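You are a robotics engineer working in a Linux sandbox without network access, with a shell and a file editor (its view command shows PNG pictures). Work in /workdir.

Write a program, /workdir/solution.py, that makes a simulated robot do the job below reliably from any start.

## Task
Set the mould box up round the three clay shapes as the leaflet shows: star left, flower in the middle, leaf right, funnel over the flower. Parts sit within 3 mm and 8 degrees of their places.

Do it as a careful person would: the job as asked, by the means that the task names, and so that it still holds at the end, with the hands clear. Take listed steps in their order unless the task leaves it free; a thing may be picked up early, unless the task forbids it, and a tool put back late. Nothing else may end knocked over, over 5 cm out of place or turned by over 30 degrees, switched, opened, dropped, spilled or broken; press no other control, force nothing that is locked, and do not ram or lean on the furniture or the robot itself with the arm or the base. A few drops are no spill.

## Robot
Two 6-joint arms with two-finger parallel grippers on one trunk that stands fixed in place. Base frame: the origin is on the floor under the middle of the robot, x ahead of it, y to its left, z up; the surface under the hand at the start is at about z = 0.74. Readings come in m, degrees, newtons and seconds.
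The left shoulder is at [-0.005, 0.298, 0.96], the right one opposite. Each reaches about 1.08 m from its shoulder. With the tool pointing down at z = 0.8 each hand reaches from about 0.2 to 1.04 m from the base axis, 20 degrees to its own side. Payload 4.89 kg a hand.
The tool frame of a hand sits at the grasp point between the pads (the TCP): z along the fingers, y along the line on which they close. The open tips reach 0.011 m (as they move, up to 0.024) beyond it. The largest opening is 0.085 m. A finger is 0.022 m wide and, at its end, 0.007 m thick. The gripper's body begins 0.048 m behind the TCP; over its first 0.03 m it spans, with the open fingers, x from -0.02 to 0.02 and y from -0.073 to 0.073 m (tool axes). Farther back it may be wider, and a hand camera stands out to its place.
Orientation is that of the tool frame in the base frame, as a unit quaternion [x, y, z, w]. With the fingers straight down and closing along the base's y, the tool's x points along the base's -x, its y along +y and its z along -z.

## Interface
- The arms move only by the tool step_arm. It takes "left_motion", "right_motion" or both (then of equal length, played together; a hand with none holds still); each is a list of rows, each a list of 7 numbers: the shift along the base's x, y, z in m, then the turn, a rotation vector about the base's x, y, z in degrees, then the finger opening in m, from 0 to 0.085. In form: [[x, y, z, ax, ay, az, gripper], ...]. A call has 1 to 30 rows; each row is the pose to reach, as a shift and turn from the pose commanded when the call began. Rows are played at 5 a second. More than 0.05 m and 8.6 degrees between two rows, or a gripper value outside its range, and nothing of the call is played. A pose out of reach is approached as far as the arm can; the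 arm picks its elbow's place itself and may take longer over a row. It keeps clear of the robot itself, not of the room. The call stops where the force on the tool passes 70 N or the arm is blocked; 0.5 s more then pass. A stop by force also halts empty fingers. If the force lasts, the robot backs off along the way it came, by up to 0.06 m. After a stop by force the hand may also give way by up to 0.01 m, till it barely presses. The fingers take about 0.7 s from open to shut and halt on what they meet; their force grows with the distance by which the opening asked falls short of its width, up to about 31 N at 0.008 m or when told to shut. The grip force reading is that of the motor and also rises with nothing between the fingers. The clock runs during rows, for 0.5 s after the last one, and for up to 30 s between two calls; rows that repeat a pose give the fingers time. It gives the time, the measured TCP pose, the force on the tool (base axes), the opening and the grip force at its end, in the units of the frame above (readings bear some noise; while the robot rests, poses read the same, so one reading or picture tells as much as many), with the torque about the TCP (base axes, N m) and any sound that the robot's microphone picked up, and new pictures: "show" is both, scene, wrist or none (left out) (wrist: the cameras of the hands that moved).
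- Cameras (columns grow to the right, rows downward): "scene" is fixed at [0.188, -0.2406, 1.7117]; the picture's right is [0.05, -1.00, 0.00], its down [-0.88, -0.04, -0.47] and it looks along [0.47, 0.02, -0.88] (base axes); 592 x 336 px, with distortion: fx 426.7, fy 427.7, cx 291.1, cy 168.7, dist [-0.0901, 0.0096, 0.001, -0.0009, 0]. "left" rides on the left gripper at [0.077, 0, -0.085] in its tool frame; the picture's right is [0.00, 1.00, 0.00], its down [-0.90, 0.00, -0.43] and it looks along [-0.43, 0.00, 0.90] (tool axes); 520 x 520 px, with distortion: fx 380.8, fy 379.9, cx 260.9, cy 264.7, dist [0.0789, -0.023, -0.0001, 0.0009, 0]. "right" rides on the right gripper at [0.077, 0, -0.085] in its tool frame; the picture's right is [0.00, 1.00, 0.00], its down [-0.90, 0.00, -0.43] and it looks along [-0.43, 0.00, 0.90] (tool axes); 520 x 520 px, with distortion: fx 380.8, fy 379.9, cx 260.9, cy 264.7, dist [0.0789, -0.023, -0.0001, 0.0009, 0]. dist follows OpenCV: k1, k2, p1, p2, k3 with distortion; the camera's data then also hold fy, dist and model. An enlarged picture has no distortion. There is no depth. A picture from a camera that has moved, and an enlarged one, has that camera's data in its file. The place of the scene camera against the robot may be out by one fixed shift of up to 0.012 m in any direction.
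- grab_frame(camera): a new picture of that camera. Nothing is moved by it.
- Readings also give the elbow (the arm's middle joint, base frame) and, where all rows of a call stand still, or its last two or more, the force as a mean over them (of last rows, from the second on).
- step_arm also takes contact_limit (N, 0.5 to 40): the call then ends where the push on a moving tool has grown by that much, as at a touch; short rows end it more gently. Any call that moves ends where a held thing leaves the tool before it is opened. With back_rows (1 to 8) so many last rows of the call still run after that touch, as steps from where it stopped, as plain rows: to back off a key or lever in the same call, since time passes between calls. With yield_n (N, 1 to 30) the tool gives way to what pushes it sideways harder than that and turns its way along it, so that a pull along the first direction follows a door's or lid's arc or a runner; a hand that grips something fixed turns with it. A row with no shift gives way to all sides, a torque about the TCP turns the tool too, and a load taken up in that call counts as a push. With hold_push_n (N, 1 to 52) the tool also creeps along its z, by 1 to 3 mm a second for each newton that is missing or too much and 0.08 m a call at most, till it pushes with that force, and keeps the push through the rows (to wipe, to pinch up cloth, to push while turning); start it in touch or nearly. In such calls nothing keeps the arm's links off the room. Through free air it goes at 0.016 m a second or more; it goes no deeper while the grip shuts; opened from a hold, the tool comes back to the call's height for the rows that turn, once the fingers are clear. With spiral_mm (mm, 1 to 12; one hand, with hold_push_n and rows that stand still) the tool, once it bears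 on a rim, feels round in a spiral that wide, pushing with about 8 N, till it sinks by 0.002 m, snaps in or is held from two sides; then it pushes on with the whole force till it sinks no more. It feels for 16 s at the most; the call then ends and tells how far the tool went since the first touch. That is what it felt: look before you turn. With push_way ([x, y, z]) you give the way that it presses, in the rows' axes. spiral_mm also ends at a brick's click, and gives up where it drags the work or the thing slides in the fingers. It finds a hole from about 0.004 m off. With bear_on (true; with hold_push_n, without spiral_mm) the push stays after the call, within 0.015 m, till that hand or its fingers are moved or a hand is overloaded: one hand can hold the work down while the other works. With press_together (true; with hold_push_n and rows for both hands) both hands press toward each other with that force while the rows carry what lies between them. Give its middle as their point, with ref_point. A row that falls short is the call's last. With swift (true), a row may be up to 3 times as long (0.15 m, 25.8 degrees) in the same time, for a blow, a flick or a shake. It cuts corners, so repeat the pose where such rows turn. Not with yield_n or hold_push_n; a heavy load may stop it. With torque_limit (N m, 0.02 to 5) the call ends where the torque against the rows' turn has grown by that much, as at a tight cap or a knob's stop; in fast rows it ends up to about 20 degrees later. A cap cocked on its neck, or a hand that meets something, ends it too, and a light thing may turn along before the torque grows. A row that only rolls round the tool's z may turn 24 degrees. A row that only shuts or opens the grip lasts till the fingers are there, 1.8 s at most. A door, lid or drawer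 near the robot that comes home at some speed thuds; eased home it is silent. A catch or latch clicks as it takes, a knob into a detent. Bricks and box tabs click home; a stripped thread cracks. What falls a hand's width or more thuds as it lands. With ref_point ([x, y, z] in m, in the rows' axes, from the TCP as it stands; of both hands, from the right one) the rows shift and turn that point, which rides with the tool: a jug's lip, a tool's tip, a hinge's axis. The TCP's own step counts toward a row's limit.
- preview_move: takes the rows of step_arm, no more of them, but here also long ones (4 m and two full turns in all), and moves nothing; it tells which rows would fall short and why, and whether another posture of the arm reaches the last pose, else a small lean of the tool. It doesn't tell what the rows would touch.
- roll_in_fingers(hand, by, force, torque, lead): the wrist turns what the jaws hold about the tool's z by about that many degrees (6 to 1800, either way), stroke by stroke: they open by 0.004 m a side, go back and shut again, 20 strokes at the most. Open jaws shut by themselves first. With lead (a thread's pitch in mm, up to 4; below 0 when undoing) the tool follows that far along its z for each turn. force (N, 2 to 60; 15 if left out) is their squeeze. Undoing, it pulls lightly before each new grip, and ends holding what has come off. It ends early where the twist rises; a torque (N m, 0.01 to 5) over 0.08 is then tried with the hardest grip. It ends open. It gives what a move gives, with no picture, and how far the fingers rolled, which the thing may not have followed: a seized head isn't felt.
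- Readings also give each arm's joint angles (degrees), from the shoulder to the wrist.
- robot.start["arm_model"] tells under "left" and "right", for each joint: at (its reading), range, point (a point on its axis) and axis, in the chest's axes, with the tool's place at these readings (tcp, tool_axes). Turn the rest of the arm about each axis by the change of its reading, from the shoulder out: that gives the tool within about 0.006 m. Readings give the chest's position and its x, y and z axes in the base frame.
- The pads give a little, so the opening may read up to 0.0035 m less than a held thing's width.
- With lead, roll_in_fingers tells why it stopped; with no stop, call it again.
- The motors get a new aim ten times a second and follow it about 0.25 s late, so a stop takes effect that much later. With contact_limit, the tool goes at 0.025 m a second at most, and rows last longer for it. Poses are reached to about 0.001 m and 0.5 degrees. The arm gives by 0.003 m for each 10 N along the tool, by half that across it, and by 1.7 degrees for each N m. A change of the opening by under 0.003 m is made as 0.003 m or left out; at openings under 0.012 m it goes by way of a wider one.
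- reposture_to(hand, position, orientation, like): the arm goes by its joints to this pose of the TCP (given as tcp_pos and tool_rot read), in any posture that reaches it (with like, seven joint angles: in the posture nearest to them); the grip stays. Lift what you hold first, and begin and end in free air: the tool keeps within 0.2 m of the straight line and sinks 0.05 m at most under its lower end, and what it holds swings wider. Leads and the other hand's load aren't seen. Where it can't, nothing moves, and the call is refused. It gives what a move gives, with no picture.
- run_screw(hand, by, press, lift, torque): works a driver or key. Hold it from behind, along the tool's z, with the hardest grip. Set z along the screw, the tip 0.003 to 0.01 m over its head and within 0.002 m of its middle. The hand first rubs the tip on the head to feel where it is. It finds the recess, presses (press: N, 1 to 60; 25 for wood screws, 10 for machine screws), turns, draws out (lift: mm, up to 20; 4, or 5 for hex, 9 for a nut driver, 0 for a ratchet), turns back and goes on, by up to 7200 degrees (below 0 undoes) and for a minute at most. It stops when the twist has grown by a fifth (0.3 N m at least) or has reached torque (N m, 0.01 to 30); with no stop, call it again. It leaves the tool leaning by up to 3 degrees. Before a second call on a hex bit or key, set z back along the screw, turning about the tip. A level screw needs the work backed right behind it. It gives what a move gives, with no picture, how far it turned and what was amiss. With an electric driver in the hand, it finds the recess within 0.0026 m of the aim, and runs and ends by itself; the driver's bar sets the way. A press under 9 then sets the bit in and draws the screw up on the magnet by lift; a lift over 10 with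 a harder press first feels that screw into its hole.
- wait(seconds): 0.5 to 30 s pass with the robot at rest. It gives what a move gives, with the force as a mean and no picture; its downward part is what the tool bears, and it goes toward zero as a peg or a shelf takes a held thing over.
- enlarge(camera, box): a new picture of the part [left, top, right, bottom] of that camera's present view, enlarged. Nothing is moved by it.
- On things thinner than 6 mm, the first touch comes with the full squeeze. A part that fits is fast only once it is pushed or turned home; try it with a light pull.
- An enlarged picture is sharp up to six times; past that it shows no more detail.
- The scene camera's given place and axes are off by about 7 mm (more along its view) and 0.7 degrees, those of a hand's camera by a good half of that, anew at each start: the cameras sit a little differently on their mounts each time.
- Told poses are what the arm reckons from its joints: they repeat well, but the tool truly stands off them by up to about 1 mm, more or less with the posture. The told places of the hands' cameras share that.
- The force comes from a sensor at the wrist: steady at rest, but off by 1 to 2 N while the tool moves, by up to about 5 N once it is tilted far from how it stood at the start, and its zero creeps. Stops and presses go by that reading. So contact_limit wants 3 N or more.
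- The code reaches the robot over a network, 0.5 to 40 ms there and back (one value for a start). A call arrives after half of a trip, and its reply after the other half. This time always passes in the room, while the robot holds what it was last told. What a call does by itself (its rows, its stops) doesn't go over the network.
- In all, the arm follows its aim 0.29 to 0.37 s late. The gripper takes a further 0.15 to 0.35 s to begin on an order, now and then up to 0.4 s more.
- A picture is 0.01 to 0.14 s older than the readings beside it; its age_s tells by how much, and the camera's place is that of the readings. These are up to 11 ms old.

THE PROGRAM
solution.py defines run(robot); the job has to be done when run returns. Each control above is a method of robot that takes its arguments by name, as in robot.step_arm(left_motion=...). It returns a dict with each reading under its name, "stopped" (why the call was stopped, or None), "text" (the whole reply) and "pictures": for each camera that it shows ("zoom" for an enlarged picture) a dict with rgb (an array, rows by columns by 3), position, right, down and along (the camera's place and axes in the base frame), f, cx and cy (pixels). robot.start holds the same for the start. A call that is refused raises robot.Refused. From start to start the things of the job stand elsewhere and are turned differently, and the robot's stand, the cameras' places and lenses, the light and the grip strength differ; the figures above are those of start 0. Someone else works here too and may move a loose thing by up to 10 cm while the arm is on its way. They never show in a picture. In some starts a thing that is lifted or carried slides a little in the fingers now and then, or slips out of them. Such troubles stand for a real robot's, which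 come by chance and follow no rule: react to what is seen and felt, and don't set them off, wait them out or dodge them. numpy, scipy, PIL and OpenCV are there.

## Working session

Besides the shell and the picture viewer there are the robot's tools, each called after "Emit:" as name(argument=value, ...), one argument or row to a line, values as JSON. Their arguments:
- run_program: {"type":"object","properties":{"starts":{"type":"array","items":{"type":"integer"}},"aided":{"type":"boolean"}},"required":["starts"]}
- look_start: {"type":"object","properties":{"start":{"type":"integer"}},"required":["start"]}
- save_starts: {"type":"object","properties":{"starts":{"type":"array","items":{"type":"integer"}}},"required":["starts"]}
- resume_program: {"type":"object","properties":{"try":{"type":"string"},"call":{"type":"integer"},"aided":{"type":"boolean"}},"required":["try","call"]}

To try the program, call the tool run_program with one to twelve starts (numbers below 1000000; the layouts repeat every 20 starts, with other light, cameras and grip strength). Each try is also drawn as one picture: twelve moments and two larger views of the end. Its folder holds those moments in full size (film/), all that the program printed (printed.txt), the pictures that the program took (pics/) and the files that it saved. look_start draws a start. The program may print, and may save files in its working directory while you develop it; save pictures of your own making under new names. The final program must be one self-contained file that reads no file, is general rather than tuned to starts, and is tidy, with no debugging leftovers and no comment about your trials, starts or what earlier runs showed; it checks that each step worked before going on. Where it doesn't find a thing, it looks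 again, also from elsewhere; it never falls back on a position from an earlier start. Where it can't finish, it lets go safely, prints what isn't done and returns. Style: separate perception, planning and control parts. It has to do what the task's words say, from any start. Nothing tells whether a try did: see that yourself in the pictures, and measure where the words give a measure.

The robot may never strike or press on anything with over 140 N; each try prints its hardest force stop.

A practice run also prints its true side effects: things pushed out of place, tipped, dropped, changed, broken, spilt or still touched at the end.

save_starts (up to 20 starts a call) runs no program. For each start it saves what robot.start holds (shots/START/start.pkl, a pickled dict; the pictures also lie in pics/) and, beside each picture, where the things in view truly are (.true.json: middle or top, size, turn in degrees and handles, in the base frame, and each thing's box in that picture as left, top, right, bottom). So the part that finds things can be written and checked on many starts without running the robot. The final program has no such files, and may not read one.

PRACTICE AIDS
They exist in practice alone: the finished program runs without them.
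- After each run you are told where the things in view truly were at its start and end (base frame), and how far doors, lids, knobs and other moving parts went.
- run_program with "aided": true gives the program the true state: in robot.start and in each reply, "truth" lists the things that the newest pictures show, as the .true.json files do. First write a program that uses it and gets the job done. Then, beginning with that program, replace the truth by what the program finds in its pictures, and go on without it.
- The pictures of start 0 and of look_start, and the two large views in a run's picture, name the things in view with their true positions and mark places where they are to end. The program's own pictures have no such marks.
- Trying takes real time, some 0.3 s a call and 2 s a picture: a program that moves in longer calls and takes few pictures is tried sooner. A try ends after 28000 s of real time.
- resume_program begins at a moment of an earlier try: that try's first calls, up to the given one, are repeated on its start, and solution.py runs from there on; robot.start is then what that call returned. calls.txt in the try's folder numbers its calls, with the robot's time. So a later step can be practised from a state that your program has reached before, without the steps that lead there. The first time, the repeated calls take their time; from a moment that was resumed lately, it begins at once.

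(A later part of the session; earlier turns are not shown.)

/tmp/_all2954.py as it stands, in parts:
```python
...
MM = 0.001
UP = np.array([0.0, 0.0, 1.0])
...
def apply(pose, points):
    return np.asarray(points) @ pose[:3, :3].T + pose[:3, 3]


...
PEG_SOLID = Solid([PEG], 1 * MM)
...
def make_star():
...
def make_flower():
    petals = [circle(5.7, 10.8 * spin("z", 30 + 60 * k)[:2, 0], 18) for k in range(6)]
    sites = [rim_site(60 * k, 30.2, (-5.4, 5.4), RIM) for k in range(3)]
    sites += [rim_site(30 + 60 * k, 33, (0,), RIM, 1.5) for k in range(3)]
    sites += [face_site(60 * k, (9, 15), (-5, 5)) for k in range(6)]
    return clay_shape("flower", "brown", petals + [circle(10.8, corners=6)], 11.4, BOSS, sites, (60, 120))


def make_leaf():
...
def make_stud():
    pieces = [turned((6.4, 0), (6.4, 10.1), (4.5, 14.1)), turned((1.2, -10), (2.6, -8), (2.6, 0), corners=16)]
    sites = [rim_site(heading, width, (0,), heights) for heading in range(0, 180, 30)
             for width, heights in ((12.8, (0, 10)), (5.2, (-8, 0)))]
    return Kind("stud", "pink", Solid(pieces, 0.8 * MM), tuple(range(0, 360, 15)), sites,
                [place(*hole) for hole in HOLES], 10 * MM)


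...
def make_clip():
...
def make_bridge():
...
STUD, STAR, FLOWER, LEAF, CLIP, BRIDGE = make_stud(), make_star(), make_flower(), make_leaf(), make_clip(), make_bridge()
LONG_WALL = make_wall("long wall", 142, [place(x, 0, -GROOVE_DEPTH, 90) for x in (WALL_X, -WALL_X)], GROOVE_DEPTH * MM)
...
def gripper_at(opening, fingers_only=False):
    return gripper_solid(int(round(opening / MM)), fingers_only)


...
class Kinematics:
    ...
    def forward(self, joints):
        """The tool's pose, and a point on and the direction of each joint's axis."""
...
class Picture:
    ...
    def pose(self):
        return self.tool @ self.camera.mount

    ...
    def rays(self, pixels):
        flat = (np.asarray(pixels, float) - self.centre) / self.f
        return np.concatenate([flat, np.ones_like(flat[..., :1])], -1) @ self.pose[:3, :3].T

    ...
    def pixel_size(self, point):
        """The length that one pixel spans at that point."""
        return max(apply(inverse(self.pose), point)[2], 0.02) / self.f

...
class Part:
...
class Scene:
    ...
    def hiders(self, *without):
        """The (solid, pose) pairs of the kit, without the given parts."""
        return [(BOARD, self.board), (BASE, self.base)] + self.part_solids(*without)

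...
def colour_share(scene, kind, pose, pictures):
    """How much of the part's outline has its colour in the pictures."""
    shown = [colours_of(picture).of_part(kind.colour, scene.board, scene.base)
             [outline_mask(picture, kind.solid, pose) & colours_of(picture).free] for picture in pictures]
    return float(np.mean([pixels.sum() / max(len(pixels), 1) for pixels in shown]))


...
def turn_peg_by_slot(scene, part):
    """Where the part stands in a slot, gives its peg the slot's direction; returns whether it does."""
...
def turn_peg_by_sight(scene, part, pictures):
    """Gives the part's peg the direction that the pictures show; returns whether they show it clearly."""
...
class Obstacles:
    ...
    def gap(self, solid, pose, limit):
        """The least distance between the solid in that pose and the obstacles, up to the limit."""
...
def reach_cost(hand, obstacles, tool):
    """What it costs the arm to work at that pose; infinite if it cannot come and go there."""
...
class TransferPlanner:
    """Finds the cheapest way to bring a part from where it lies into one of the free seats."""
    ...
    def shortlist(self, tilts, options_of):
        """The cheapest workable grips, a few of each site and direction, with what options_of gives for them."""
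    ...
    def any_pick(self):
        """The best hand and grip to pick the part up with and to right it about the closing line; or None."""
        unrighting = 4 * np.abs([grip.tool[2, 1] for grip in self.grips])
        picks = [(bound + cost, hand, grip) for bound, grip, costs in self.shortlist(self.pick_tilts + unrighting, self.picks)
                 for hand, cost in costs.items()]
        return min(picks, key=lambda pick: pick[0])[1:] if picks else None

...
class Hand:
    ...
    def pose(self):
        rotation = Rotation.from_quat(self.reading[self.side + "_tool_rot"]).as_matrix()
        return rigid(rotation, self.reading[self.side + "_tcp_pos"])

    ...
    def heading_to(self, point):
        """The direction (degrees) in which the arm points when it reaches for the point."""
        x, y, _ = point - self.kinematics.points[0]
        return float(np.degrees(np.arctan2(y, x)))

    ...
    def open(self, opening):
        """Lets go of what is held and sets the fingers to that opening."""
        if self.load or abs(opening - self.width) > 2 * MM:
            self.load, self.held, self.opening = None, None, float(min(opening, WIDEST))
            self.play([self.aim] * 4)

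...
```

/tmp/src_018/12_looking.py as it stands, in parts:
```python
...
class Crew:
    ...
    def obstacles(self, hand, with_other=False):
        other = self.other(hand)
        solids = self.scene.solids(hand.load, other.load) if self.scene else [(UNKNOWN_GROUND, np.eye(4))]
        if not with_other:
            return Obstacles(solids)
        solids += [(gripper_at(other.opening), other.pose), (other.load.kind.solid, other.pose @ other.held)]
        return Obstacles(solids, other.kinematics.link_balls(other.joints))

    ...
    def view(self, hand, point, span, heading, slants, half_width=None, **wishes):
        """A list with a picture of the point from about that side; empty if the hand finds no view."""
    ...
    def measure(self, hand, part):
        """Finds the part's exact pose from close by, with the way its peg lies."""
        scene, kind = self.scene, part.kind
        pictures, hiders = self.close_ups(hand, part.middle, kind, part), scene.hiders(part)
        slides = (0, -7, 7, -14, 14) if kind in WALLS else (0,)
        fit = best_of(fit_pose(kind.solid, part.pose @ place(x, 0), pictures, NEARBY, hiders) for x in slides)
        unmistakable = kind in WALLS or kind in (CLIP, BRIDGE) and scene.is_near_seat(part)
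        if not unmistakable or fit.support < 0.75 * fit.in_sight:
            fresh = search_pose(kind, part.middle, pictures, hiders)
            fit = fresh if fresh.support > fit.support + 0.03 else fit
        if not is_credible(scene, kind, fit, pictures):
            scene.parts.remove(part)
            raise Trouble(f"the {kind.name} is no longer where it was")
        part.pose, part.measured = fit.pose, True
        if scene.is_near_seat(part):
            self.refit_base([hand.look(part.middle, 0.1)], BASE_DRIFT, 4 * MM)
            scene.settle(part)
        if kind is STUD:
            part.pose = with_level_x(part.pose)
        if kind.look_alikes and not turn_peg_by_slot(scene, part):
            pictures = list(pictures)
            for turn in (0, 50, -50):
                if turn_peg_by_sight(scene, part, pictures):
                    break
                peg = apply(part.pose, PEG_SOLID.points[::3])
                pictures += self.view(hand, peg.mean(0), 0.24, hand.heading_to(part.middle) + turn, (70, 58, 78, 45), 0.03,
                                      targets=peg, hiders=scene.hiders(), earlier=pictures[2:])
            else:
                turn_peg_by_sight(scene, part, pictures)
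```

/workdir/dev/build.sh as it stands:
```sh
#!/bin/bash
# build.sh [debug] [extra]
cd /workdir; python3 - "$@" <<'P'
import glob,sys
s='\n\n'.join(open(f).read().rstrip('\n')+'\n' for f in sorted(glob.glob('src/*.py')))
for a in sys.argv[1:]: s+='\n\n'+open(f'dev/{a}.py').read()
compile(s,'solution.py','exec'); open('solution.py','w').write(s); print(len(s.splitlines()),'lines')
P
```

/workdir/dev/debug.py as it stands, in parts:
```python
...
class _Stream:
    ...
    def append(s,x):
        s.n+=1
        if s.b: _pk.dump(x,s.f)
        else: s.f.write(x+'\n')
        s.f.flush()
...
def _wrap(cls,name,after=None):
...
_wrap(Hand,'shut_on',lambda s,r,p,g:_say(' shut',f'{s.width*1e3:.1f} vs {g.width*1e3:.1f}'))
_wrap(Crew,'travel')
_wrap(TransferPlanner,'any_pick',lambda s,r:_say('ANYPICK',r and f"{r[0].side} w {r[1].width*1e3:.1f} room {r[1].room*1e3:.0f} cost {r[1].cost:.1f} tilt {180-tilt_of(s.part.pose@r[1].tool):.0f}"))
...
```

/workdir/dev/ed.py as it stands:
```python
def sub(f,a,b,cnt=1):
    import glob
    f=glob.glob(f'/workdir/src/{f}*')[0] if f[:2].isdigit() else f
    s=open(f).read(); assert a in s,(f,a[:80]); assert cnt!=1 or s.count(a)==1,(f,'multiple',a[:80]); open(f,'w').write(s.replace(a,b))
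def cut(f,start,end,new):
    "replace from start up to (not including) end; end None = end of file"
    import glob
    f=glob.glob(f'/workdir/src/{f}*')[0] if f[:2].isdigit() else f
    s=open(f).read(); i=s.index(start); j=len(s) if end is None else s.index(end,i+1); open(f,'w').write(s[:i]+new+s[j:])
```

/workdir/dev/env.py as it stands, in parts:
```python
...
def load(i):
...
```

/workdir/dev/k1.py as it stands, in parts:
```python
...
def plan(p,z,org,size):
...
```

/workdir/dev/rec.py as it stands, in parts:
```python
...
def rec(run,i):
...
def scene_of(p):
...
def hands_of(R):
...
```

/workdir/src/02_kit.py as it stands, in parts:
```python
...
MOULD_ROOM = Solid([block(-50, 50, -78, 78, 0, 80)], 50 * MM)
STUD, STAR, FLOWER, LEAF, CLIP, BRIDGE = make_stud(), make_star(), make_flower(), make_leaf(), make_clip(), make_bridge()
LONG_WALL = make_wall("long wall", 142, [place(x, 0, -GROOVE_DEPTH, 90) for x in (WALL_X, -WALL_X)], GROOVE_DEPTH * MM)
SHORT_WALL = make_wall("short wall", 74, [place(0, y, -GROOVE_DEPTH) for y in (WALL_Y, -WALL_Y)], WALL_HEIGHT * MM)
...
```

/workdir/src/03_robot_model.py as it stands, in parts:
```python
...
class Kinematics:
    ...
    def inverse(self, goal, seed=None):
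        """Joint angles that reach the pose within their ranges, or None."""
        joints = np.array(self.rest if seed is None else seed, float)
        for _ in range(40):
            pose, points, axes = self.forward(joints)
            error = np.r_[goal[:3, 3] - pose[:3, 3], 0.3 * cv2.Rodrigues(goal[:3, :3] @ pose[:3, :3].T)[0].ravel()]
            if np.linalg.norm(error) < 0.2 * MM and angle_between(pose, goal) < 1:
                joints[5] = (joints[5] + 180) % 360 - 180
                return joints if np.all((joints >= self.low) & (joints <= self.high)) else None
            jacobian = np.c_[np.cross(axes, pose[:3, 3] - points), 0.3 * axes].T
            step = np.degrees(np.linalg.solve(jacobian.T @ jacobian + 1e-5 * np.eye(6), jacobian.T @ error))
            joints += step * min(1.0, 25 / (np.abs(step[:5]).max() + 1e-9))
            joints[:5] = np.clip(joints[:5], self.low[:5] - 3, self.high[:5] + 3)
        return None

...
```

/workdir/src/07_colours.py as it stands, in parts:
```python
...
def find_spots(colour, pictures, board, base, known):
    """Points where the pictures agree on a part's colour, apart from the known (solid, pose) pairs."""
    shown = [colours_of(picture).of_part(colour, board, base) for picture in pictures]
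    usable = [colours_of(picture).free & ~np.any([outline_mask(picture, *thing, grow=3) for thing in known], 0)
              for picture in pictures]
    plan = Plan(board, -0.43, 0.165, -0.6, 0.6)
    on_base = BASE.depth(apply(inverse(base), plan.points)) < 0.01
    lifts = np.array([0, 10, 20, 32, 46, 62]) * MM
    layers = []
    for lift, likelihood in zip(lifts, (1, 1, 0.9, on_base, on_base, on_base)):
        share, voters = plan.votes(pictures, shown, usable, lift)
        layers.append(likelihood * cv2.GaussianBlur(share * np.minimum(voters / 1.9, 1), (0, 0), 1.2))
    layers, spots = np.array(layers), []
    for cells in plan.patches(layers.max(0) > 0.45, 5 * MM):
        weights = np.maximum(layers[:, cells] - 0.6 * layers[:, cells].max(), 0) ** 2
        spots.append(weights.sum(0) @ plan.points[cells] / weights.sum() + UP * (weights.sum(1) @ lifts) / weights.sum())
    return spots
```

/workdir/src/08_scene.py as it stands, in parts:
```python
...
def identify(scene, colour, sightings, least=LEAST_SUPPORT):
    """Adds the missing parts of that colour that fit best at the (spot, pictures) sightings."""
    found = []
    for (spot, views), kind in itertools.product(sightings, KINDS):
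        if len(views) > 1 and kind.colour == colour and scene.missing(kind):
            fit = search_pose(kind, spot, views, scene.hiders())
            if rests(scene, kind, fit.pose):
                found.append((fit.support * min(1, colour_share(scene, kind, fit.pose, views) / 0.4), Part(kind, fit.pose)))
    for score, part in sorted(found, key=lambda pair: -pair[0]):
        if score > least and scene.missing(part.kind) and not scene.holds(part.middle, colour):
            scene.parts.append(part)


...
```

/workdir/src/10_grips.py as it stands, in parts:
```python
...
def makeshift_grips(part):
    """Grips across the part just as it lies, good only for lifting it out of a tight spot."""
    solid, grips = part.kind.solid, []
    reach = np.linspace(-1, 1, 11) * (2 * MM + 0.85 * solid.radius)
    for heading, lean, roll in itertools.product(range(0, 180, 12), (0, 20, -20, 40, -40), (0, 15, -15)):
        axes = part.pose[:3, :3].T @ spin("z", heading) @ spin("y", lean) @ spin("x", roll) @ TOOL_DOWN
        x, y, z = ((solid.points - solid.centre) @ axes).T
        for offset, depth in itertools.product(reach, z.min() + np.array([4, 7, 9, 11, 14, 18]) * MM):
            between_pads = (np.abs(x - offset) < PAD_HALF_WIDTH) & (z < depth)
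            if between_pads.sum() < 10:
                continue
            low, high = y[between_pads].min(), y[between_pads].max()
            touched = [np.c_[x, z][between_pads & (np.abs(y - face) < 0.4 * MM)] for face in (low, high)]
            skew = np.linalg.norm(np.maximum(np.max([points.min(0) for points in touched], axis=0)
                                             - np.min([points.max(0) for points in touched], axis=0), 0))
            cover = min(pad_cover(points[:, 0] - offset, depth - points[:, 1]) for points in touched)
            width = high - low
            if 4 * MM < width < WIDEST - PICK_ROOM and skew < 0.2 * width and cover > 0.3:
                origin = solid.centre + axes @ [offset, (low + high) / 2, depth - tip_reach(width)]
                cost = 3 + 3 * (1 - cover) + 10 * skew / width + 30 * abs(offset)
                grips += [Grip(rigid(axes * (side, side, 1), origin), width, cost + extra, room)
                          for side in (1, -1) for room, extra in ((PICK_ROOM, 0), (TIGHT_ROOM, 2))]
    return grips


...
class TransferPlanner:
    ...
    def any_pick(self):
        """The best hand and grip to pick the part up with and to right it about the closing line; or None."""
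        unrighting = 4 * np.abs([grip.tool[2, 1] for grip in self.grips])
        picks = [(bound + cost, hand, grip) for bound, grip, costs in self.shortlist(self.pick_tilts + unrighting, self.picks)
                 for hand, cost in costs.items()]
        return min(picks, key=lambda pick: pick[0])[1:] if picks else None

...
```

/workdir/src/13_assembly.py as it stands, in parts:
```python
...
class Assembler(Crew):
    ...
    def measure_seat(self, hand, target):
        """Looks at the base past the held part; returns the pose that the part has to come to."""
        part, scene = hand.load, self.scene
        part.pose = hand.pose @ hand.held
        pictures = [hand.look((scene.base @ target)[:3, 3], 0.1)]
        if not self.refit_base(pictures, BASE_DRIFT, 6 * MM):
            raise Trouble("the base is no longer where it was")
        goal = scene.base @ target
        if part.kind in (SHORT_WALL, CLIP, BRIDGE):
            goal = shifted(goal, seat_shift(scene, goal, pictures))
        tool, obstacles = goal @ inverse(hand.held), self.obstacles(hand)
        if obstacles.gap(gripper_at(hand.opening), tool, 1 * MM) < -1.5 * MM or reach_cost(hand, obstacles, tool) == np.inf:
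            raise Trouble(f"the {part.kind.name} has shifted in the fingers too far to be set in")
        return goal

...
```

```bash
cd /workdir; grep -E "TROUBLE|PLAN long|PLAN short|ANYPICK|measured.*wall|shove|creep" runs/020_start52/log.txt | grep -v "PLAN long wall None\|ANYPICK None\|no room" | head -62 | cut -c1-150
```

```text
[679s cpu8] measured right long wall [585.9 -23.3 762. ] [561.2 -23.2 770.3] t108.7 y89.9
[738s cpu15] measured right long wall [585.8 -23.3 762. ] [561.2 -23.3 770.4] t108.7 y89.9
[738s cpu19] ANYPICK right w 53.5 room 9 cost 8.2 tilt 15
[762s cpu19]   creep  err [-0.25  0.62 -0.59] 0.17 F [0.6 0.6 0.9] call 58
[768s cpu19]   creep  err [0.24 0.32 0.61] 0.17 F [1.  0.  0.1] call 59
[831s cpu23] TROUBLE in advance/measure the long wall is no longer where it was
[896s cpu28] measured left long wall [585.1  41.4 761.6] [560.4  41.3 769.8] t108.5 y90.0
[896s cpu30] ANYPICK left w 52.3 room 9 cost 5.8 tilt 25
[912s cpu30]   creep  err [-0.2  -0.22  0.44] 0.20 F [0.8 0.4 0.7] call 116
[915s cpu30]   creep  err [-0.15 -0.22  0.24] 0.43 F [1.1 0.1 0.2] call 117
[986s cpu35] measured left long wall [585.   76.3 761.7] [560.1  76.4 769.1] t106.7 y90.0
[1048s cpu40] measured left long wall [585.   76.  761.5] [560.1  76.1 769. ] t106.7 y90.0
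[1111s cpu44] measured left long wall [585.   76.  761.1] [560.1  76.1 768.5] t106.5 y90.0
[1175s cpu49] measured left long wall [585.3  76.1 761.1] [560.3  76.2 768.5] t106.5 y90.0
[1236s cpu54] measured left long wall [585.1  76.1 761.4] [560.1  76.1 768.8] t106.6 y90.0
[1299s cpu58] measured left long wall [585.1  75.9 761.2] [560.2  76.  768.5] t106.5 y89.9
[1363s cpu63] measured left long wall [585.   76.1 761.2] [560.1  76.1 768.6] t106.6 y90.0
[1424s cpu68] measured left long wall [585.2  75.8 761. ] [560.3  75.9 768.4] t106.5 y90.0
[1487s cpu73] measured left long wall [585.7  76.  761.5] [610.7  75.9 754.2] t73.7 y-90.0
[1552s cpu78] measured left long wall [585.8  76.  761.3] [610.7  75.9 754. ] t73.8 y-90.0
[1612s cpu83] measured left long wall [585.5  76.2 761.4] [610.6  76.2 754.3] t74.2 y-90.0
[1675s cpu87] measured left long wall [585.2  76.6 762.4] [610.1  76.7 755.1] t73.6 y-89.9
[1675s cpu88] ANYPICK right w 52.0 room 9 cost 1.7 tilt 16
[1693s cpu89]   creep  err [0.09 0.03 0.47] 0.25 F [ 0.  -0.6  0.2] call 430
[1696s cpu89]   creep  err [ 0.44  0.31 -0.34] 0.42 F [ 0.  -0.4 -0.2] call 431
[1697s cpu89]   creep TOUCH err [ 1.47 -0.3   4.31] 0.41 F [-0.6 -1.2  1.1] call 432
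[1703s cpu89] TROUBLE in advance the long wall has to be put aside for now
[1713s cpu89]   creep TOUCH err [0.59 0.11 7.08] 0.28 F [0.6 0.8 0.9] call 437
[1782s cpu93] measured left long wall [435.6  78.5 742.7] [435.4  52.5 742.9] t90.5 y179.6
[1782s cpu95] PLAN long wall cost 9.8 left->right w 52/6 gripcost 3.3 tilt 1/15 seat 1 tcp [-5.   0.  62.8]
[1792s cpu95]   creep  err [ 0.22 -0.04 -0.53] 0.35 F [0.3 0.2 0.2] call 470
[1794s cpu95]   creep  err [-0.14 -0.32  0.07] 0.28 F [ 0.2  0.7 -0.2] call 471
[1796s cpu95]   creep TOUCH err [-0.18 -0.41  1.47] 0.28 F [0.1 0.4 0.1] call 472
[1803s cpu95] TROUBLE in advance/mount/take/shut_on the fingers shut to 0.0 mm on a long wall of 52.0 mm
[1868s cpu100] measured left long wall [409.2 141.8 742.5] [409.  115.8 742.7] t90.4 y179.3
[1868s cpu101] PLAN long wall cost 9.8 left->right w 52/6 gripcost 3.3 tilt 0/15 seat 1 tcp [-5.   0.  62.8]
[1876s cpu101]   creep  err [ 0.28 -0.12  0.08] 0.37 F [0.2 0.7 0.2] call 506
[1879s cpu101]   creep  err [ 0.61 -0.07 -0.02] 0.53 F [0.3 0.3 0.2] call 507
[1881s cpu101]   creep TOUCH err [-0.63 -0.15  1.58] 0.42 F [0.6 0.3 0.8] call 508
[1909s cpu102]   creep  err [-0.01  0.21 -0.43] 0.49 F [0.7 1.8 2.7] call 519
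[1911s cpu102]   creep  err [ 0.12 -0.13  0.45] 0.49 F [0.7 1.5 2.5] call 520
[1934s cpu102]   creep  err [ 0.18 -0.08  0.34] 0.32 F [0.4 0.7 0.8] call 530
[1936s cpu102]   creep  err [-0.11  0.06 -0.64] 0.27 F [0.3 0.2 1.2] call 533
[1940s cpu102]   creep  err [0.09 0.06 0.46] 0.27 F [0.  0.6 1.3] call 534
[1960s cpu103] measured left short wall [637.5 189.5 779.4] [637.4 189.4 753.4] t0.4 y89.6
[1960s cpu103] PLAN short wall cost 0.3 left->left w 6/6 gripcost 0.1 tilt 0/0 seat 0 tcp [-0.   0.  59.4]
[1972s cpu103]   creep  err [-0.36  0.5   0.3 ] 0.34 F [0.1 0.5 0.2] call 549
[1974s cpu103]   creep  err [ 1.03 -0.14 -0.1 ] 0.26 F [ 0.   0.4 -0.3] call 550
[1987s cpu104]   creep  err [ 0.6  -0.84  0.07] 0.25 F [ 0.4  0.2 -0.1] call 557
[1989s cpu104]   creep  err [-0.06  0.38 -0.01] 0.38 F [ 0.1  0.5 -0.4] call 560
[2000s cpu104]   creep  err [-0.26  0.28  0.69] 0.31 F [0.6 0.5 0.7] call 562
[2019s cpu105] measured left short wall [678.6  37.5 787.3] [678.6  37.5 761.3] t0.0 y-0.2
[2032s cpu105] measured left short wall [747.8 189.9 779.5] [747.7 189.7 753.5] t0.4 y89.5
[2032s cpu105] PLAN short wall cost 0.3 left->left w 6/6 gripcost 0.1 tilt 0/0 seat 1 tcp [-0.   0.  59.4]
[2042s cpu105]   creep  err [-0.43  0.03  0.02] 0.51 F [0.5 0.1 0.2] call 583
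[2044s cpu105]   creep  err [ 0.45  0.46 -0.08] 0.18 F [0.  0.4 0.3] call 584
[2056s cpu106]   creep  err [-0.4  -0.37 -0.09] 0.36 F [ 0.1  0.5 -0.3] call 591
[2058s cpu106]   creep  err [ 0.76 -0.07 -0.1 ] 0.43 F [ 0.4  0.6 -0.4] call 594
[2069s cpu106]   creep  err [ 0.16 -0.27  0.8 ] 0.20 F [-0.1  0.7  1.7] call 596
[2085s cpu107] measured left short wall [676.  -98.3 783.7] [674.1 -98.4 757.7] t4.2 y0.1
[2085s cpu107] TROUBLE in advance/mount/confirm the short wall sits 4.1 mm and 4 degrees off its place
[2145s cpu111] measured right short wall [678.5 -98.1 787.1] [678.5 -98.1 761.1] t0.0 y-0.1
```

```bash
cd /workdir/dev; export PYTHONPATH=.:$PYTHONPATH; cat > /tmp/e3.py <<'E'
from ed import *
sub('10','''    for heading, lean, roll in itertools.product(range(0, 180, 12), (0, 20, -20, 40, -40), (0, 15, -15)):
''','''    most_level = min(part.pose[:3, :3].T, key=lambda axis: abs(axis[2]))
    headings = np.degrees(np.arctan2(most_level[1], most_level[0])) + np.arange(0, 180, 11.25)
    for heading, lean, roll in itertools.product(headings, (0, 20, -20, 40, -40), (0, 8, -8, 15, -15)):
''')
E
python3 /tmp/e3.py; cat > /tmp/c6.py <<'E'
from rec import *
import time
R0=rec('018',52); hs=hands_of(R0)
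g=open('/workdir/runs/020_start52/pics.pkl','rb'); last=None; seen=[]
while g.peek(1):
    o=pickle.load(g)
    if o['where']=='survey' and last=='advance/measure':
        class p: pass
        p.o=o; sc=scene_of(p); w=[q for q in sc.parts if q.kind is LONG_WALL and q.seat is None]
        if w:
            w=w[0]; t=time.time(); a=TransferPlanner(sc,w,hs,makeshift=True).any_pick()
            print((w.middle*1e3).round(),a and (a[0].side,round(a[1].width*1e3,1),round(a[1].cost,1),((w.pose@a[1].tool)[:3,3]*1e3).round(),(w.pose@a[1].tool)[:3,1].round(2)),round(time.time()-t,1))
    last=o['where']
E
timeout 500 python3 /tmp/c6.py
```

```text
[586. -23. 762.] None 1.2
[586. -23. 762.] None 1.1
[585.  41. 762.] ('right', np.float64(52.0), np.float64(6.7), array([588.,  81., 779.]), array([-0.99, -0.  ,  0.14])) 1.5
[585.  76. 762.] ('right', np.float64(52.2), np.float64(4.7), array([587.,  90., 778.]), array([-0.99,  0.  ,  0.14])) 1.4
[585.  76. 762.] ('right', np.float64(52.2), np.float64(4.6), array([587.,  89., 778.]), array([-0.99, -0.  ,  0.14])) 1.7
[585.  76. 761.] ('right', np.float64(52.2), np.float64(4.5), array([587.,  89., 778.]), array([-0.99,  0.  ,  0.14])) 1.3
[585.  76. 761.] ('right', np.float64(52.2), np.float64(4.5), array([588.,  89., 778.]), array([-0.99,  0.  ,  0.14])) 1.3
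[585.  76. 761.] ('right', np.float64(52.2), np.float64(4.6), array([587.,  89., 778.]), array([-0.99,  0.  ,  0.14])) 1.3
[585.  76. 761.] ('right', np.float64(52.2), np.float64(4.5), array([588.,  89., 778.]), array([-0.99,  0.  ,  0.14])) 1.3
[585.  76. 761.] ('right', np.float64(52.2), np.float64(4.5), array([587.,  89., 778.]), array([-0.99,  0.  ,  0.14])) 1.3
[585.  76. 761.] ('right', np.float64(52.2), np.float64(4.5), array([588.,  89., 778.]), array([-0.99,  0.  ,  0.14])) 1.4
[586.  76. 762.] ('right', np.float64(52.2), np.float64(5.3), array([588.,  89., 778.]), array([-0.99,  0.  ,  0.14])) 1.3
[586.  76. 761.] ('right', np.float64(52.2), np.float64(5.3), array([588.,  89., 778.]), array([-0.99,  0.  ,  0.14])) 1.3
[586.  76. 761.] ('right', np.float64(52.2), np.float64(4.8), array([588.,  89., 778.]), array([-0.99, -0.  ,  0.14])) 1.3
```

```bash
cd /workdir; cat src/00_head.py src/01_geometry.py src/04_pictures.py; dev/build.sh; awk 'length>120{print FILENAME":"FNR": "length}' src/*.py; python3 - <<'E'
import ast,re,collections
s=open('/workdir/solution.py').read(); t=ast.parse(s)
names=set()
for n in ast.walk(t):
    if isinstance(n,(ast.FunctionDef,ast.ClassDef)): names.add(n.name)
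    if isinstance(n,ast.Name) and isinstance(n.ctx,ast.Store): names.add(n.id)
    if isinstance(n,ast.Attribute) and isinstance(n.ctx,ast.Store): names.add(n.attr)
    if isinstance(n,ast.alias): names.add(n.asname or n.name)
    if isinstance(n,ast.arg): names.add(n.arg)
print([n for n in names if len(re.findall(r'\b'+re.escape(n)+r'\b',s))<2])
for f in ast.walk(t):
    if isinstance(f,ast.FunctionDef):
        loads={n.id for n in ast.walk(f) if isinstance(n,ast.Name) and isinstance(n.ctx,ast.Load)}
        st={n.id for n in ast.walk(f) if isinstance(n,ast.Name) and isinstance(n.ctx,ast.Store)}|{a.arg for a in f.args.args}
        u=st-loads-{'_','self'}
        if u: print(f.name,u)
E
```

```text
"""Sets the mould box up round the three clay shapes, in the order of the leaflet.

Perception finds the parts by colour and measures them by matching the edges of their models to
hand-camera pictures. Planning picks grips that are clear of everything both where a part lies
and where it goes, and passes a part from hand to hand where it has to be turned over. Control
moves the arms and lowers each part into its place by touch.
"""
import collections
import functools
import itertools
from dataclasses import dataclass, field, replace

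import cv2
import numpy as np
from scipy.sparse import csr_matrix
from scipy.spatial.transform import Rotation
# =============================================================================================
# Geometry: rigid motions and solids made of convex pieces
# =============================================================================================

MM = 0.001
UP = np.array([0.0, 0.0, 1.0])


def rigid(rotation=None, shift=(0, 0, 0)):
    pose = np.eye(4)
    if rotation is not None:
        pose[:3, :3] = rotation
    pose[:3, 3] = shift
    return pose


def spin(axis, degrees):
    """Rotation matrix about an axis, given as 'x', 'y', 'z' or a unit vector."""
    axis = np.eye(3)["xyz".index(axis)] if isinstance(axis, str) else np.asarray(axis, float)
    return cv2.Rodrigues(axis * np.radians(degrees))[0]


def flat_pose(x, y, z, yaw=0.0):
    return rigid(spin("z", yaw), (x, y, z))


def inverse(pose):
    return rigid(pose[:3, :3].T, -pose[:3, :3].T @ pose[:3, 3])


def apply(pose, points):
    return np.asarray(points) @ pose[:3, :3].T + pose[:3, 3]


def shifted(pose, shift):
    return rigid(pose[:3, :3], pose[:3, 3] + shift)


def nudged(pose, twist):
    """The pose moved by twist[:3] and turned about its own origin by twist[3:] (radians)."""
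    return rigid(cv2.Rodrigues(np.asarray(twist[3:], float))[0] @ pose[:3, :3], pose[:3, 3] + twist[:3])


def turn_between(first, second):
    """Rotation vector (degrees) that takes the first pose's axes to the second's."""
    return Rotation.from_matrix(second[:3, :3] @ first[:3, :3].T).as_rotvec(degrees=True)


def angle_between(first, second):
    cosine = (np.sum(first[:3, :3] * second[:3, :3]) - 1) / 2
    return float(np.degrees(np.arccos(np.clip(cosine, -1, 1))))


def distance(first, second):
    return float(np.linalg.norm(first[:3, 3] - second[:3, 3]))


def tilt_of(pose):
    return float(np.degrees(np.arccos(np.clip(pose[2, 2], -1, 1))))


def yaw_of(pose):
    return float(np.degrees(np.arctan2(pose[1, 0], pose[0, 0])))


def with_level_x(pose):
    """The pose turned about its own z so that its x is level."""
    return pose @ flat_pose(0, 0, 0, np.degrees(np.arctan2(-pose[2, 0], pose[2, 1])))


def unit(vectors):
    vectors = np.asarray(vectors, float)
    return vectors / np.maximum(np.linalg.norm(vectors, axis=-1, keepdims=True), 1e-12)


def between(first, second, share):
    """The pose that share of the way along the straight path between two poses."""
    twist = np.r_[second[:3, 3] - first[:3, 3], np.radians(turn_between(first, second))]
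    return nudged(first, twist * share)


def circle(radius, centre=(0, 0), corners=24):
    angle = 2 * np.pi * np.arange(corners) / corners
    return np.asarray(centre) + radius * np.stack([np.cos(angle), np.sin(angle)], 1)


def rectangle(x0, x1, y0, y1):
    return np.array([[x0, y0], [x1, y0], [x1, y1], [x0, y1]], float)


def loft(*levels):
    """A convex piece through anticlockwise outlines, each given as (outline, height) in mm."""
    return np.array([np.c_[outline, np.full(len(outline), z)] for outline, z in levels]) * MM


def block(x0, x1, y0, y1, z0, z1):
    return loft((rectangle(x0, x1, y0, y1), z0), (rectangle(x0, x1, y0, y1), z1))


def turned(*profile, centre=(0, 0), corners=24):
    """A convex body of revolution through (radius, height) pairs in mm."""
    return loft(*[(circle(radius, centre, corners), z) for radius, z in profile])


def faces_and_edges(rings):
    """Face planes (normal, offset) and edges (start, end, normal, normal) of a lofted piece."""
    ahead = np.roll(rings, -1, axis=1)
    sides = unit(np.cross(ahead[:-1] - rings[:-1], rings[1:] - rings[:-1]))
    caps = np.broadcast_to(UP, rings[:1].shape)
    bands = np.concatenate([-caps, sides, caps])
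    planes = np.vstack([np.c_[sides.reshape(-1, 3), np.sum(sides * rings[:-1], -1).ravel()],
                        np.r_[-UP, -rings[0, 0, 2]], np.r_[UP, rings[-1, 0, 2]]])
    level = np.stack([rings, ahead, bands[:-1], bands[1:]], 2).reshape(-1, 4, 3)
    rising = np.stack([rings[:-1], rings[1:], np.roll(sides, 1, axis=1), sides], 2).reshape(-1, 4, 3)
    return planes, np.concatenate([level, rising])


class Solid:
    """A union of convex pieces, with points along its edges for matching against pictures."""

    def __init__(self, pieces, spacing=1.5 * MM, drawn=()):
        self.lofts, self.pieces = pieces, [piece.reshape(-1, 3) for piece in pieces]
        self.corners = np.vstack(self.pieces)
        self.centre = (self.corners.min(0) + self.corners.max(0)) / 2
        self.radius = float(np.linalg.norm(self.corners - self.centre, axis=1).max())
        planes, edges = zip(*map(faces_and_edges, pieces))
        self.starts = np.cumsum([0] + [len(p) for p in planes[:-1]])
        self.planes = np.vstack(planes)
        self.points, self.tangents, self.left, self.right = self._edge_points(np.concatenate(edges), spacing, drawn)
        self.sharp = np.sum(self.left * self.right, 1) < np.cos(np.radians(40))

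    def _edge_points(self, edges, spacing, drawn):
        """Samples the edges that lie on the outside, and outlines drawn on upward faces."""
        def sample(edges):
            counts = np.maximum(1, np.round(np.linalg.norm(edges[:, 1] - edges[:, 0], axis=1) / spacing)).astype(int)
            share = np.concatenate([(np.arange(n) + 0.5) / n for n in counts])[:, None]
            start, end, left, right = np.repeat(edges, counts, 0).transpose(1, 0, 2)
            return start + share * (end - start), unit(end - start), left, right

        points, tangents, left, right = sample(edges)
        outside = np.ones(len(points), bool)
        for face, other in ((left, right), (right, left)):
            along_face = -unit(other - face * np.sum(face * other, 1, keepdims=True))
            outside &= self.depth(points + 0.05 * MM * (face + along_face)) > 0
        found = [values[outside] for values in (points, tangents, left, right)]
        for outline in drawn:
            ring = loft(outline)[0]
            up = np.broadcast_to(UP, ring.shape)
            extra = sample(np.stack([ring, np.roll(ring, -1, 0), up, -up], 1))
            found = [np.vstack(pair) for pair in zip(found, extra)]
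        return found

    def depth(self, points):
        """Distance of points from the surface (at most the true one), negative inside."""
        heights = points @ self.planes[:, :3].T - self.planes[:, 3]
        return np.maximum.reduceat(heights, self.starts, axis=-1).min(-1)

    def hides(self, points, eye, margin=-0.2 * MM):
        """Which points the solid, grown by margin, hides from the eye (all in its own frame)."""
        heights = points @ self.planes[:, :3].T - self.planes[:, 3] - margin
        slopes = (eye - points) @ self.planes[:, :3].T
        slopes[np.abs(slopes) < 1e-9] = 1e-9
        crossing = -heights / slopes
        enter = np.maximum.reduceat(np.where(slopes < 0, crossing, 0.0), self.starts, axis=1)
        leave = np.minimum.reduceat(np.where(slopes > 0, crossing, 1.0), self.starts, axis=1)
        return (np.maximum(enter, 0) < np.minimum(leave, 1)).any(1)

    def visible_edges(self, eye):
        """Indices of the edge points seen from the eye, and which of them lie on a contour."""
        rays = eye - self.points
        left, right = np.sum(rays * self.left, 1) > 0, np.sum(rays * self.right, 1) > 0
        index = np.flatnonzero((left != right) | (left & self.sharp))
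        index = index[~self.hides(self.points[index], eye)]
        return index, (left != right)[index]
# =============================================================================================
# Perception: pictures
# =============================================================================================

class Camera:
    """A hand camera: its lens, and its mount in the tool frame as told and as calibrated."""

    def __init__(self, start, side):
        data = start["pictures"][side]
        tool = rigid(Rotation.from_quat(start[side + "_tool_rot"]).as_matrix(), start[side + "_tcp_pos"])
        self.told_mount = inverse(tool) @ rigid(camera_axes(data), data["position"])
        self.mount = self.told_mount.copy()
        self.f, self.centre = data["f"], np.array([data["cx"], data["cy"]])
        self.size = np.array(data["rgb"].shape[1::-1])


def camera_axes(data):
    return Rotation.from_matrix(np.stack([data["right"], data["down"], data["along"]], 1)).as_matrix()


class Picture:
    """A hand-camera picture free of distortion, with the tool's pose when it was taken."""

    def __init__(self, data, camera, tcp, opening):
        self.camera, self.opening = camera, opening
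        self.tool = rigid(camera_axes(data) @ camera.told_mount[:3, :3].T, tcp)
        self.f, self.centre = float(data["f"]), np.array([data["cx"], data["cy"]], float)
        self.rgb = np.asarray(data["rgb"], np.uint8)
        if data.get("dist") is not None:
            lens = np.array([[self.f, 0, self.centre[0]], [0, data.get("fy", self.f), self.centre[1]], [0, 0, 1]])
            ideal = np.array([[self.f, 0, self.centre[0]], [0, self.f, self.centre[1]], [0, 0, 1]])
            maps = cv2.initUndistortRectifyMap(lens, np.asarray(data["dist"], float), None, ideal,
                                               self.rgb.shape[1::-1], cv2.CV_32FC1)
            self.rgb = cv2.remap(self.rgb, *maps, cv2.INTER_LINEAR, borderMode=cv2.BORDER_REPLICATE)
        self.size = np.array(self.rgb.shape[1::-1])

    @property
    def pose(self):
        return self.tool @ self.camera.mount

    def project(self, points):
        local = apply(inverse(self.pose), points)
        return local[..., :2] / np.maximum(local[..., 2:], 1e-3) * self.f + self.centre

    def rays(self, pixels):
        flat = (np.asarray(pixels, float) - self.centre) / self.f
        return np.concatenate([flat, np.ones_like(flat[..., :1])], -1) @ self.pose[:3, :3].T

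    def on_level(self, pixels, z):
        """Where the pixels' rays meet the horizontal plane at height z."""
        eye, rays = self.pose[:3, 3], self.rays(pixels)
        return eye + rays * (z - eye[2]) / np.minimum(rays[..., 2:], -1e-3)

    def pixel_size(self, point):
        """The length that one pixel spans at that point."""
        return max(apply(inverse(self.pose), point)[2], 0.02) / self.f

    def holds(self, pixels, border=3):
        return np.all((pixels >= border) & (pixels < self.size - border), axis=-1)

    def blurred(self, sigma):
        return blurred_picture(self, 2 ** (round(2 * np.log2(sigma)) / 2))

    def behind_fingers(self, points, margin=1.2 * MM):
        to_tool = inverse(self.tool)
        fingers = gripper_at(self.opening, fingers_only=True)
        return fingers.hides(apply(to_tool, points), self.camera.mount[:3, 3], margin)


@functools.lru_cache(maxsize=14)
def blurred_picture(picture, sigma):
    return cv2.GaussianBlur(picture.rgb.astype(np.float32), (0, 0), sigma)


def sample(image, pixels):
    pixels = np.asarray(pixels, np.float32)
    grid = pixels.reshape(len(pixels), -1, 2)
    values = cv2.remap(image, grid[..., 0], grid[..., 1], cv2.INTER_LINEAR, borderMode=cv2.BORDER_REPLICATE)
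    return values.reshape(pixels.shape[:-1] + image.shape[2:])
2305 lines
src/02_kit.py:164: 121
src/07_colours.py:146: 121
src/08_scene.py:175: 124
src/10_grips.py:233: 126
src/12_looking.py:189: 123
src/13_assembly.py:176: 124
['run', 'on_level']
link_balls {'axes'}
```

```bash
cd /workdir/dev; export PYTHONPATH=.:$PYTHONPATH; grep -n "\.rays(\|on_level" ../src/*.py; cat > /tmp/e4.py <<'E'
from ed import *
cut('04','    def rays(self, pixels):','    def pixel_size(','')
sub('03','''        pose, points, axes = self.forward(joints)
        elbow''','''        pose, points, _ = self.forward(joints)
        elbow''')
sub('02','''STUD, STAR, FLOWER, LEAF, CLIP, BRIDGE = make_stud(), make_star(), make_flower(), make_leaf(), make_clip(), make_bridge()
''','''STUD, CLIP, BRIDGE = make_stud(), make_clip(), make_bridge()
STAR, FLOWER, LEAF = make_star(), make_flower(), make_leaf()
''')
sub('07','''        spots.append(weights.sum(0) @ plan.points[cells] / weights.sum() + UP * (weights.sum(1) @ lifts) / weights.sum())
''','''        spots.append((weights.sum(0) @ plan.points[cells] + UP * (weights.sum(1) @ lifts)) / weights.sum())
''')
sub('08','''                found.append((fit.support * min(1, colour_share(scene, kind, fit.pose, views) / 0.4), Part(kind, fit.pose)))
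''','''                score = fit.support * min(1, colour_share(scene, kind, fit.pose, views) / 0.4)
                found.append((score, Part(kind, fit.pose)))
''')
sub('10','''        picks = [(bound + cost, hand, grip) for bound, grip, costs in self.shortlist(self.pick_tilts + unrighting, self.picks)
                 for hand, cost in costs.items()]
''','''        options = self.shortlist(self.pick_tilts + unrighting, self.picks)
        picks = [(bound + cost, hand, grip) for bound, grip, costs in options for hand, cost in costs.items()]
''')
sub('13','''        if obstacles.gap(gripper_at(hand.opening), tool, 1 * MM) < -1.5 * MM or reach_cost(hand, obstacles, tool) == np.inf:
''','''        collides = obstacles.gap(gripper_at(hand.opening), tool, 1 * MM) < -1.5 * MM
        if collides or reach_cost(hand, obstacles, tool) == np.inf:
''')
cut('12','''        if kind.look_alikes and not turn_peg_by_slot(scene, part):''','''            else:
                turn_peg_by_sight''','''        if kind.look_alikes and not turn_peg_by_slot(scene, part):
            self.find_peg(hand, part, pictures)

    def find_peg(self, hand, part, close_ups):
        """Looks under a shape, from low down, until the pictures show which way its peg lies."""
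        scene, low_views = self.scene, []
        for turn in (0, 50, -50):
            if turn_peg_by_sight(scene, part, close_ups + low_views):
                return
            peg = apply(part.pose, PEG_SOLID.points[::3])
            low_views += self.view(hand, peg.mean(0), 0.24, hand.heading_to(part.middle) + turn, (70, 58, 78, 45), 0.03,
                                   targets=peg, hiders=scene.hiders(), earlier=low_views)
''')
sub('12','''            else:
                turn_peg_by_sight(scene, part, pictures)''','''        turn_peg_by_sight(scene, part, close_ups + low_views)''')
E
python3 /tmp/e4.py; tail -36 ../src/12_looking.py; cd ..; awk 'length>120{print FILENAME":"FNR": "length}' src/*.py; python3 - <<'E'
p='/workdir/dev/debug.py'; s=open(p).read()
s=s.replace("_wrap(Crew,'travel')","_wrap(Crew,'travel'); _wrap(Crew,'find_peg')"); open(p,'w').write(s)
E
dev/build.sh debug; rm -rf /tmp/src_021; cp -r src /tmp/src_021; rm -rf runs/010_* runs/011_* runs/012_*
```

```text
../src/04_pictures.py:49:    def on_level(self, pixels, z):
../src/04_pictures.py:51:        eye, rays = self.pose[:3, 3], self.rays(pixels)
        if not pictures:
            raise Trouble(f"the {hand.side} hand finds no view of the {kind.name}")
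        return pictures

    def measure(self, hand, part):
        """Finds the part's exact pose from close by, with the way its peg lies."""
        scene, kind = self.scene, part.kind
        pictures, hiders = self.close_ups(hand, part.middle, kind, part), scene.hiders(part)
        slides = (0, -7, 7, -14, 14) if kind in WALLS else (0,)
        fit = best_of(fit_pose(kind.solid, part.pose @ place(x, 0), pictures, NEARBY, hiders) for x in slides)
        unmistakable = kind in WALLS or kind in (CLIP, BRIDGE) and scene.is_near_seat(part)
        if not unmistakable or fit.support < 0.75 * fit.in_sight:
            fresh = search_pose(kind, part.middle, pictures, hiders)
            fit = fresh if fresh.support > fit.support + 0.03 else fit
        if not is_credible(scene, kind, fit, pictures):
            scene.parts.remove(part)
            raise Trouble(f"the {kind.name} is no longer where it was")
        part.pose, part.measured = fit.pose, True
        if scene.is_near_seat(part):
            self.refit_base([hand.look(part.middle, 0.1)], BASE_DRIFT, 4 * MM)
            scene.settle(part)
        if kind is STUD:
            part.pose = with_level_x(part.pose)
        if kind.look_alikes and not turn_peg_by_slot(scene, part):
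            self.find_peg(hand, part, pictures)

    def find_peg(self, hand, part, close_ups):
        """Looks under a shape, from low down, until the pictures show which way its peg lies."""
        scene, low_views = self.scene, []
        for turn in (0, 50, -50):
            if turn_peg_by_sight(scene, part, close_ups + low_views):
                return
            peg = apply(part.pose, PEG_SOLID.points[::3])
            low_views += self.view(hand, peg.mean(0), 0.24, hand.heading_to(part.middle) + turn, (70, 58, 78, 45), 0.03,
                                   targets=peg, hiders=scene.hiders(), earlier=low_views)
        turn_peg_by_sight(scene, part, close_ups + low_views)
2382 lines
```

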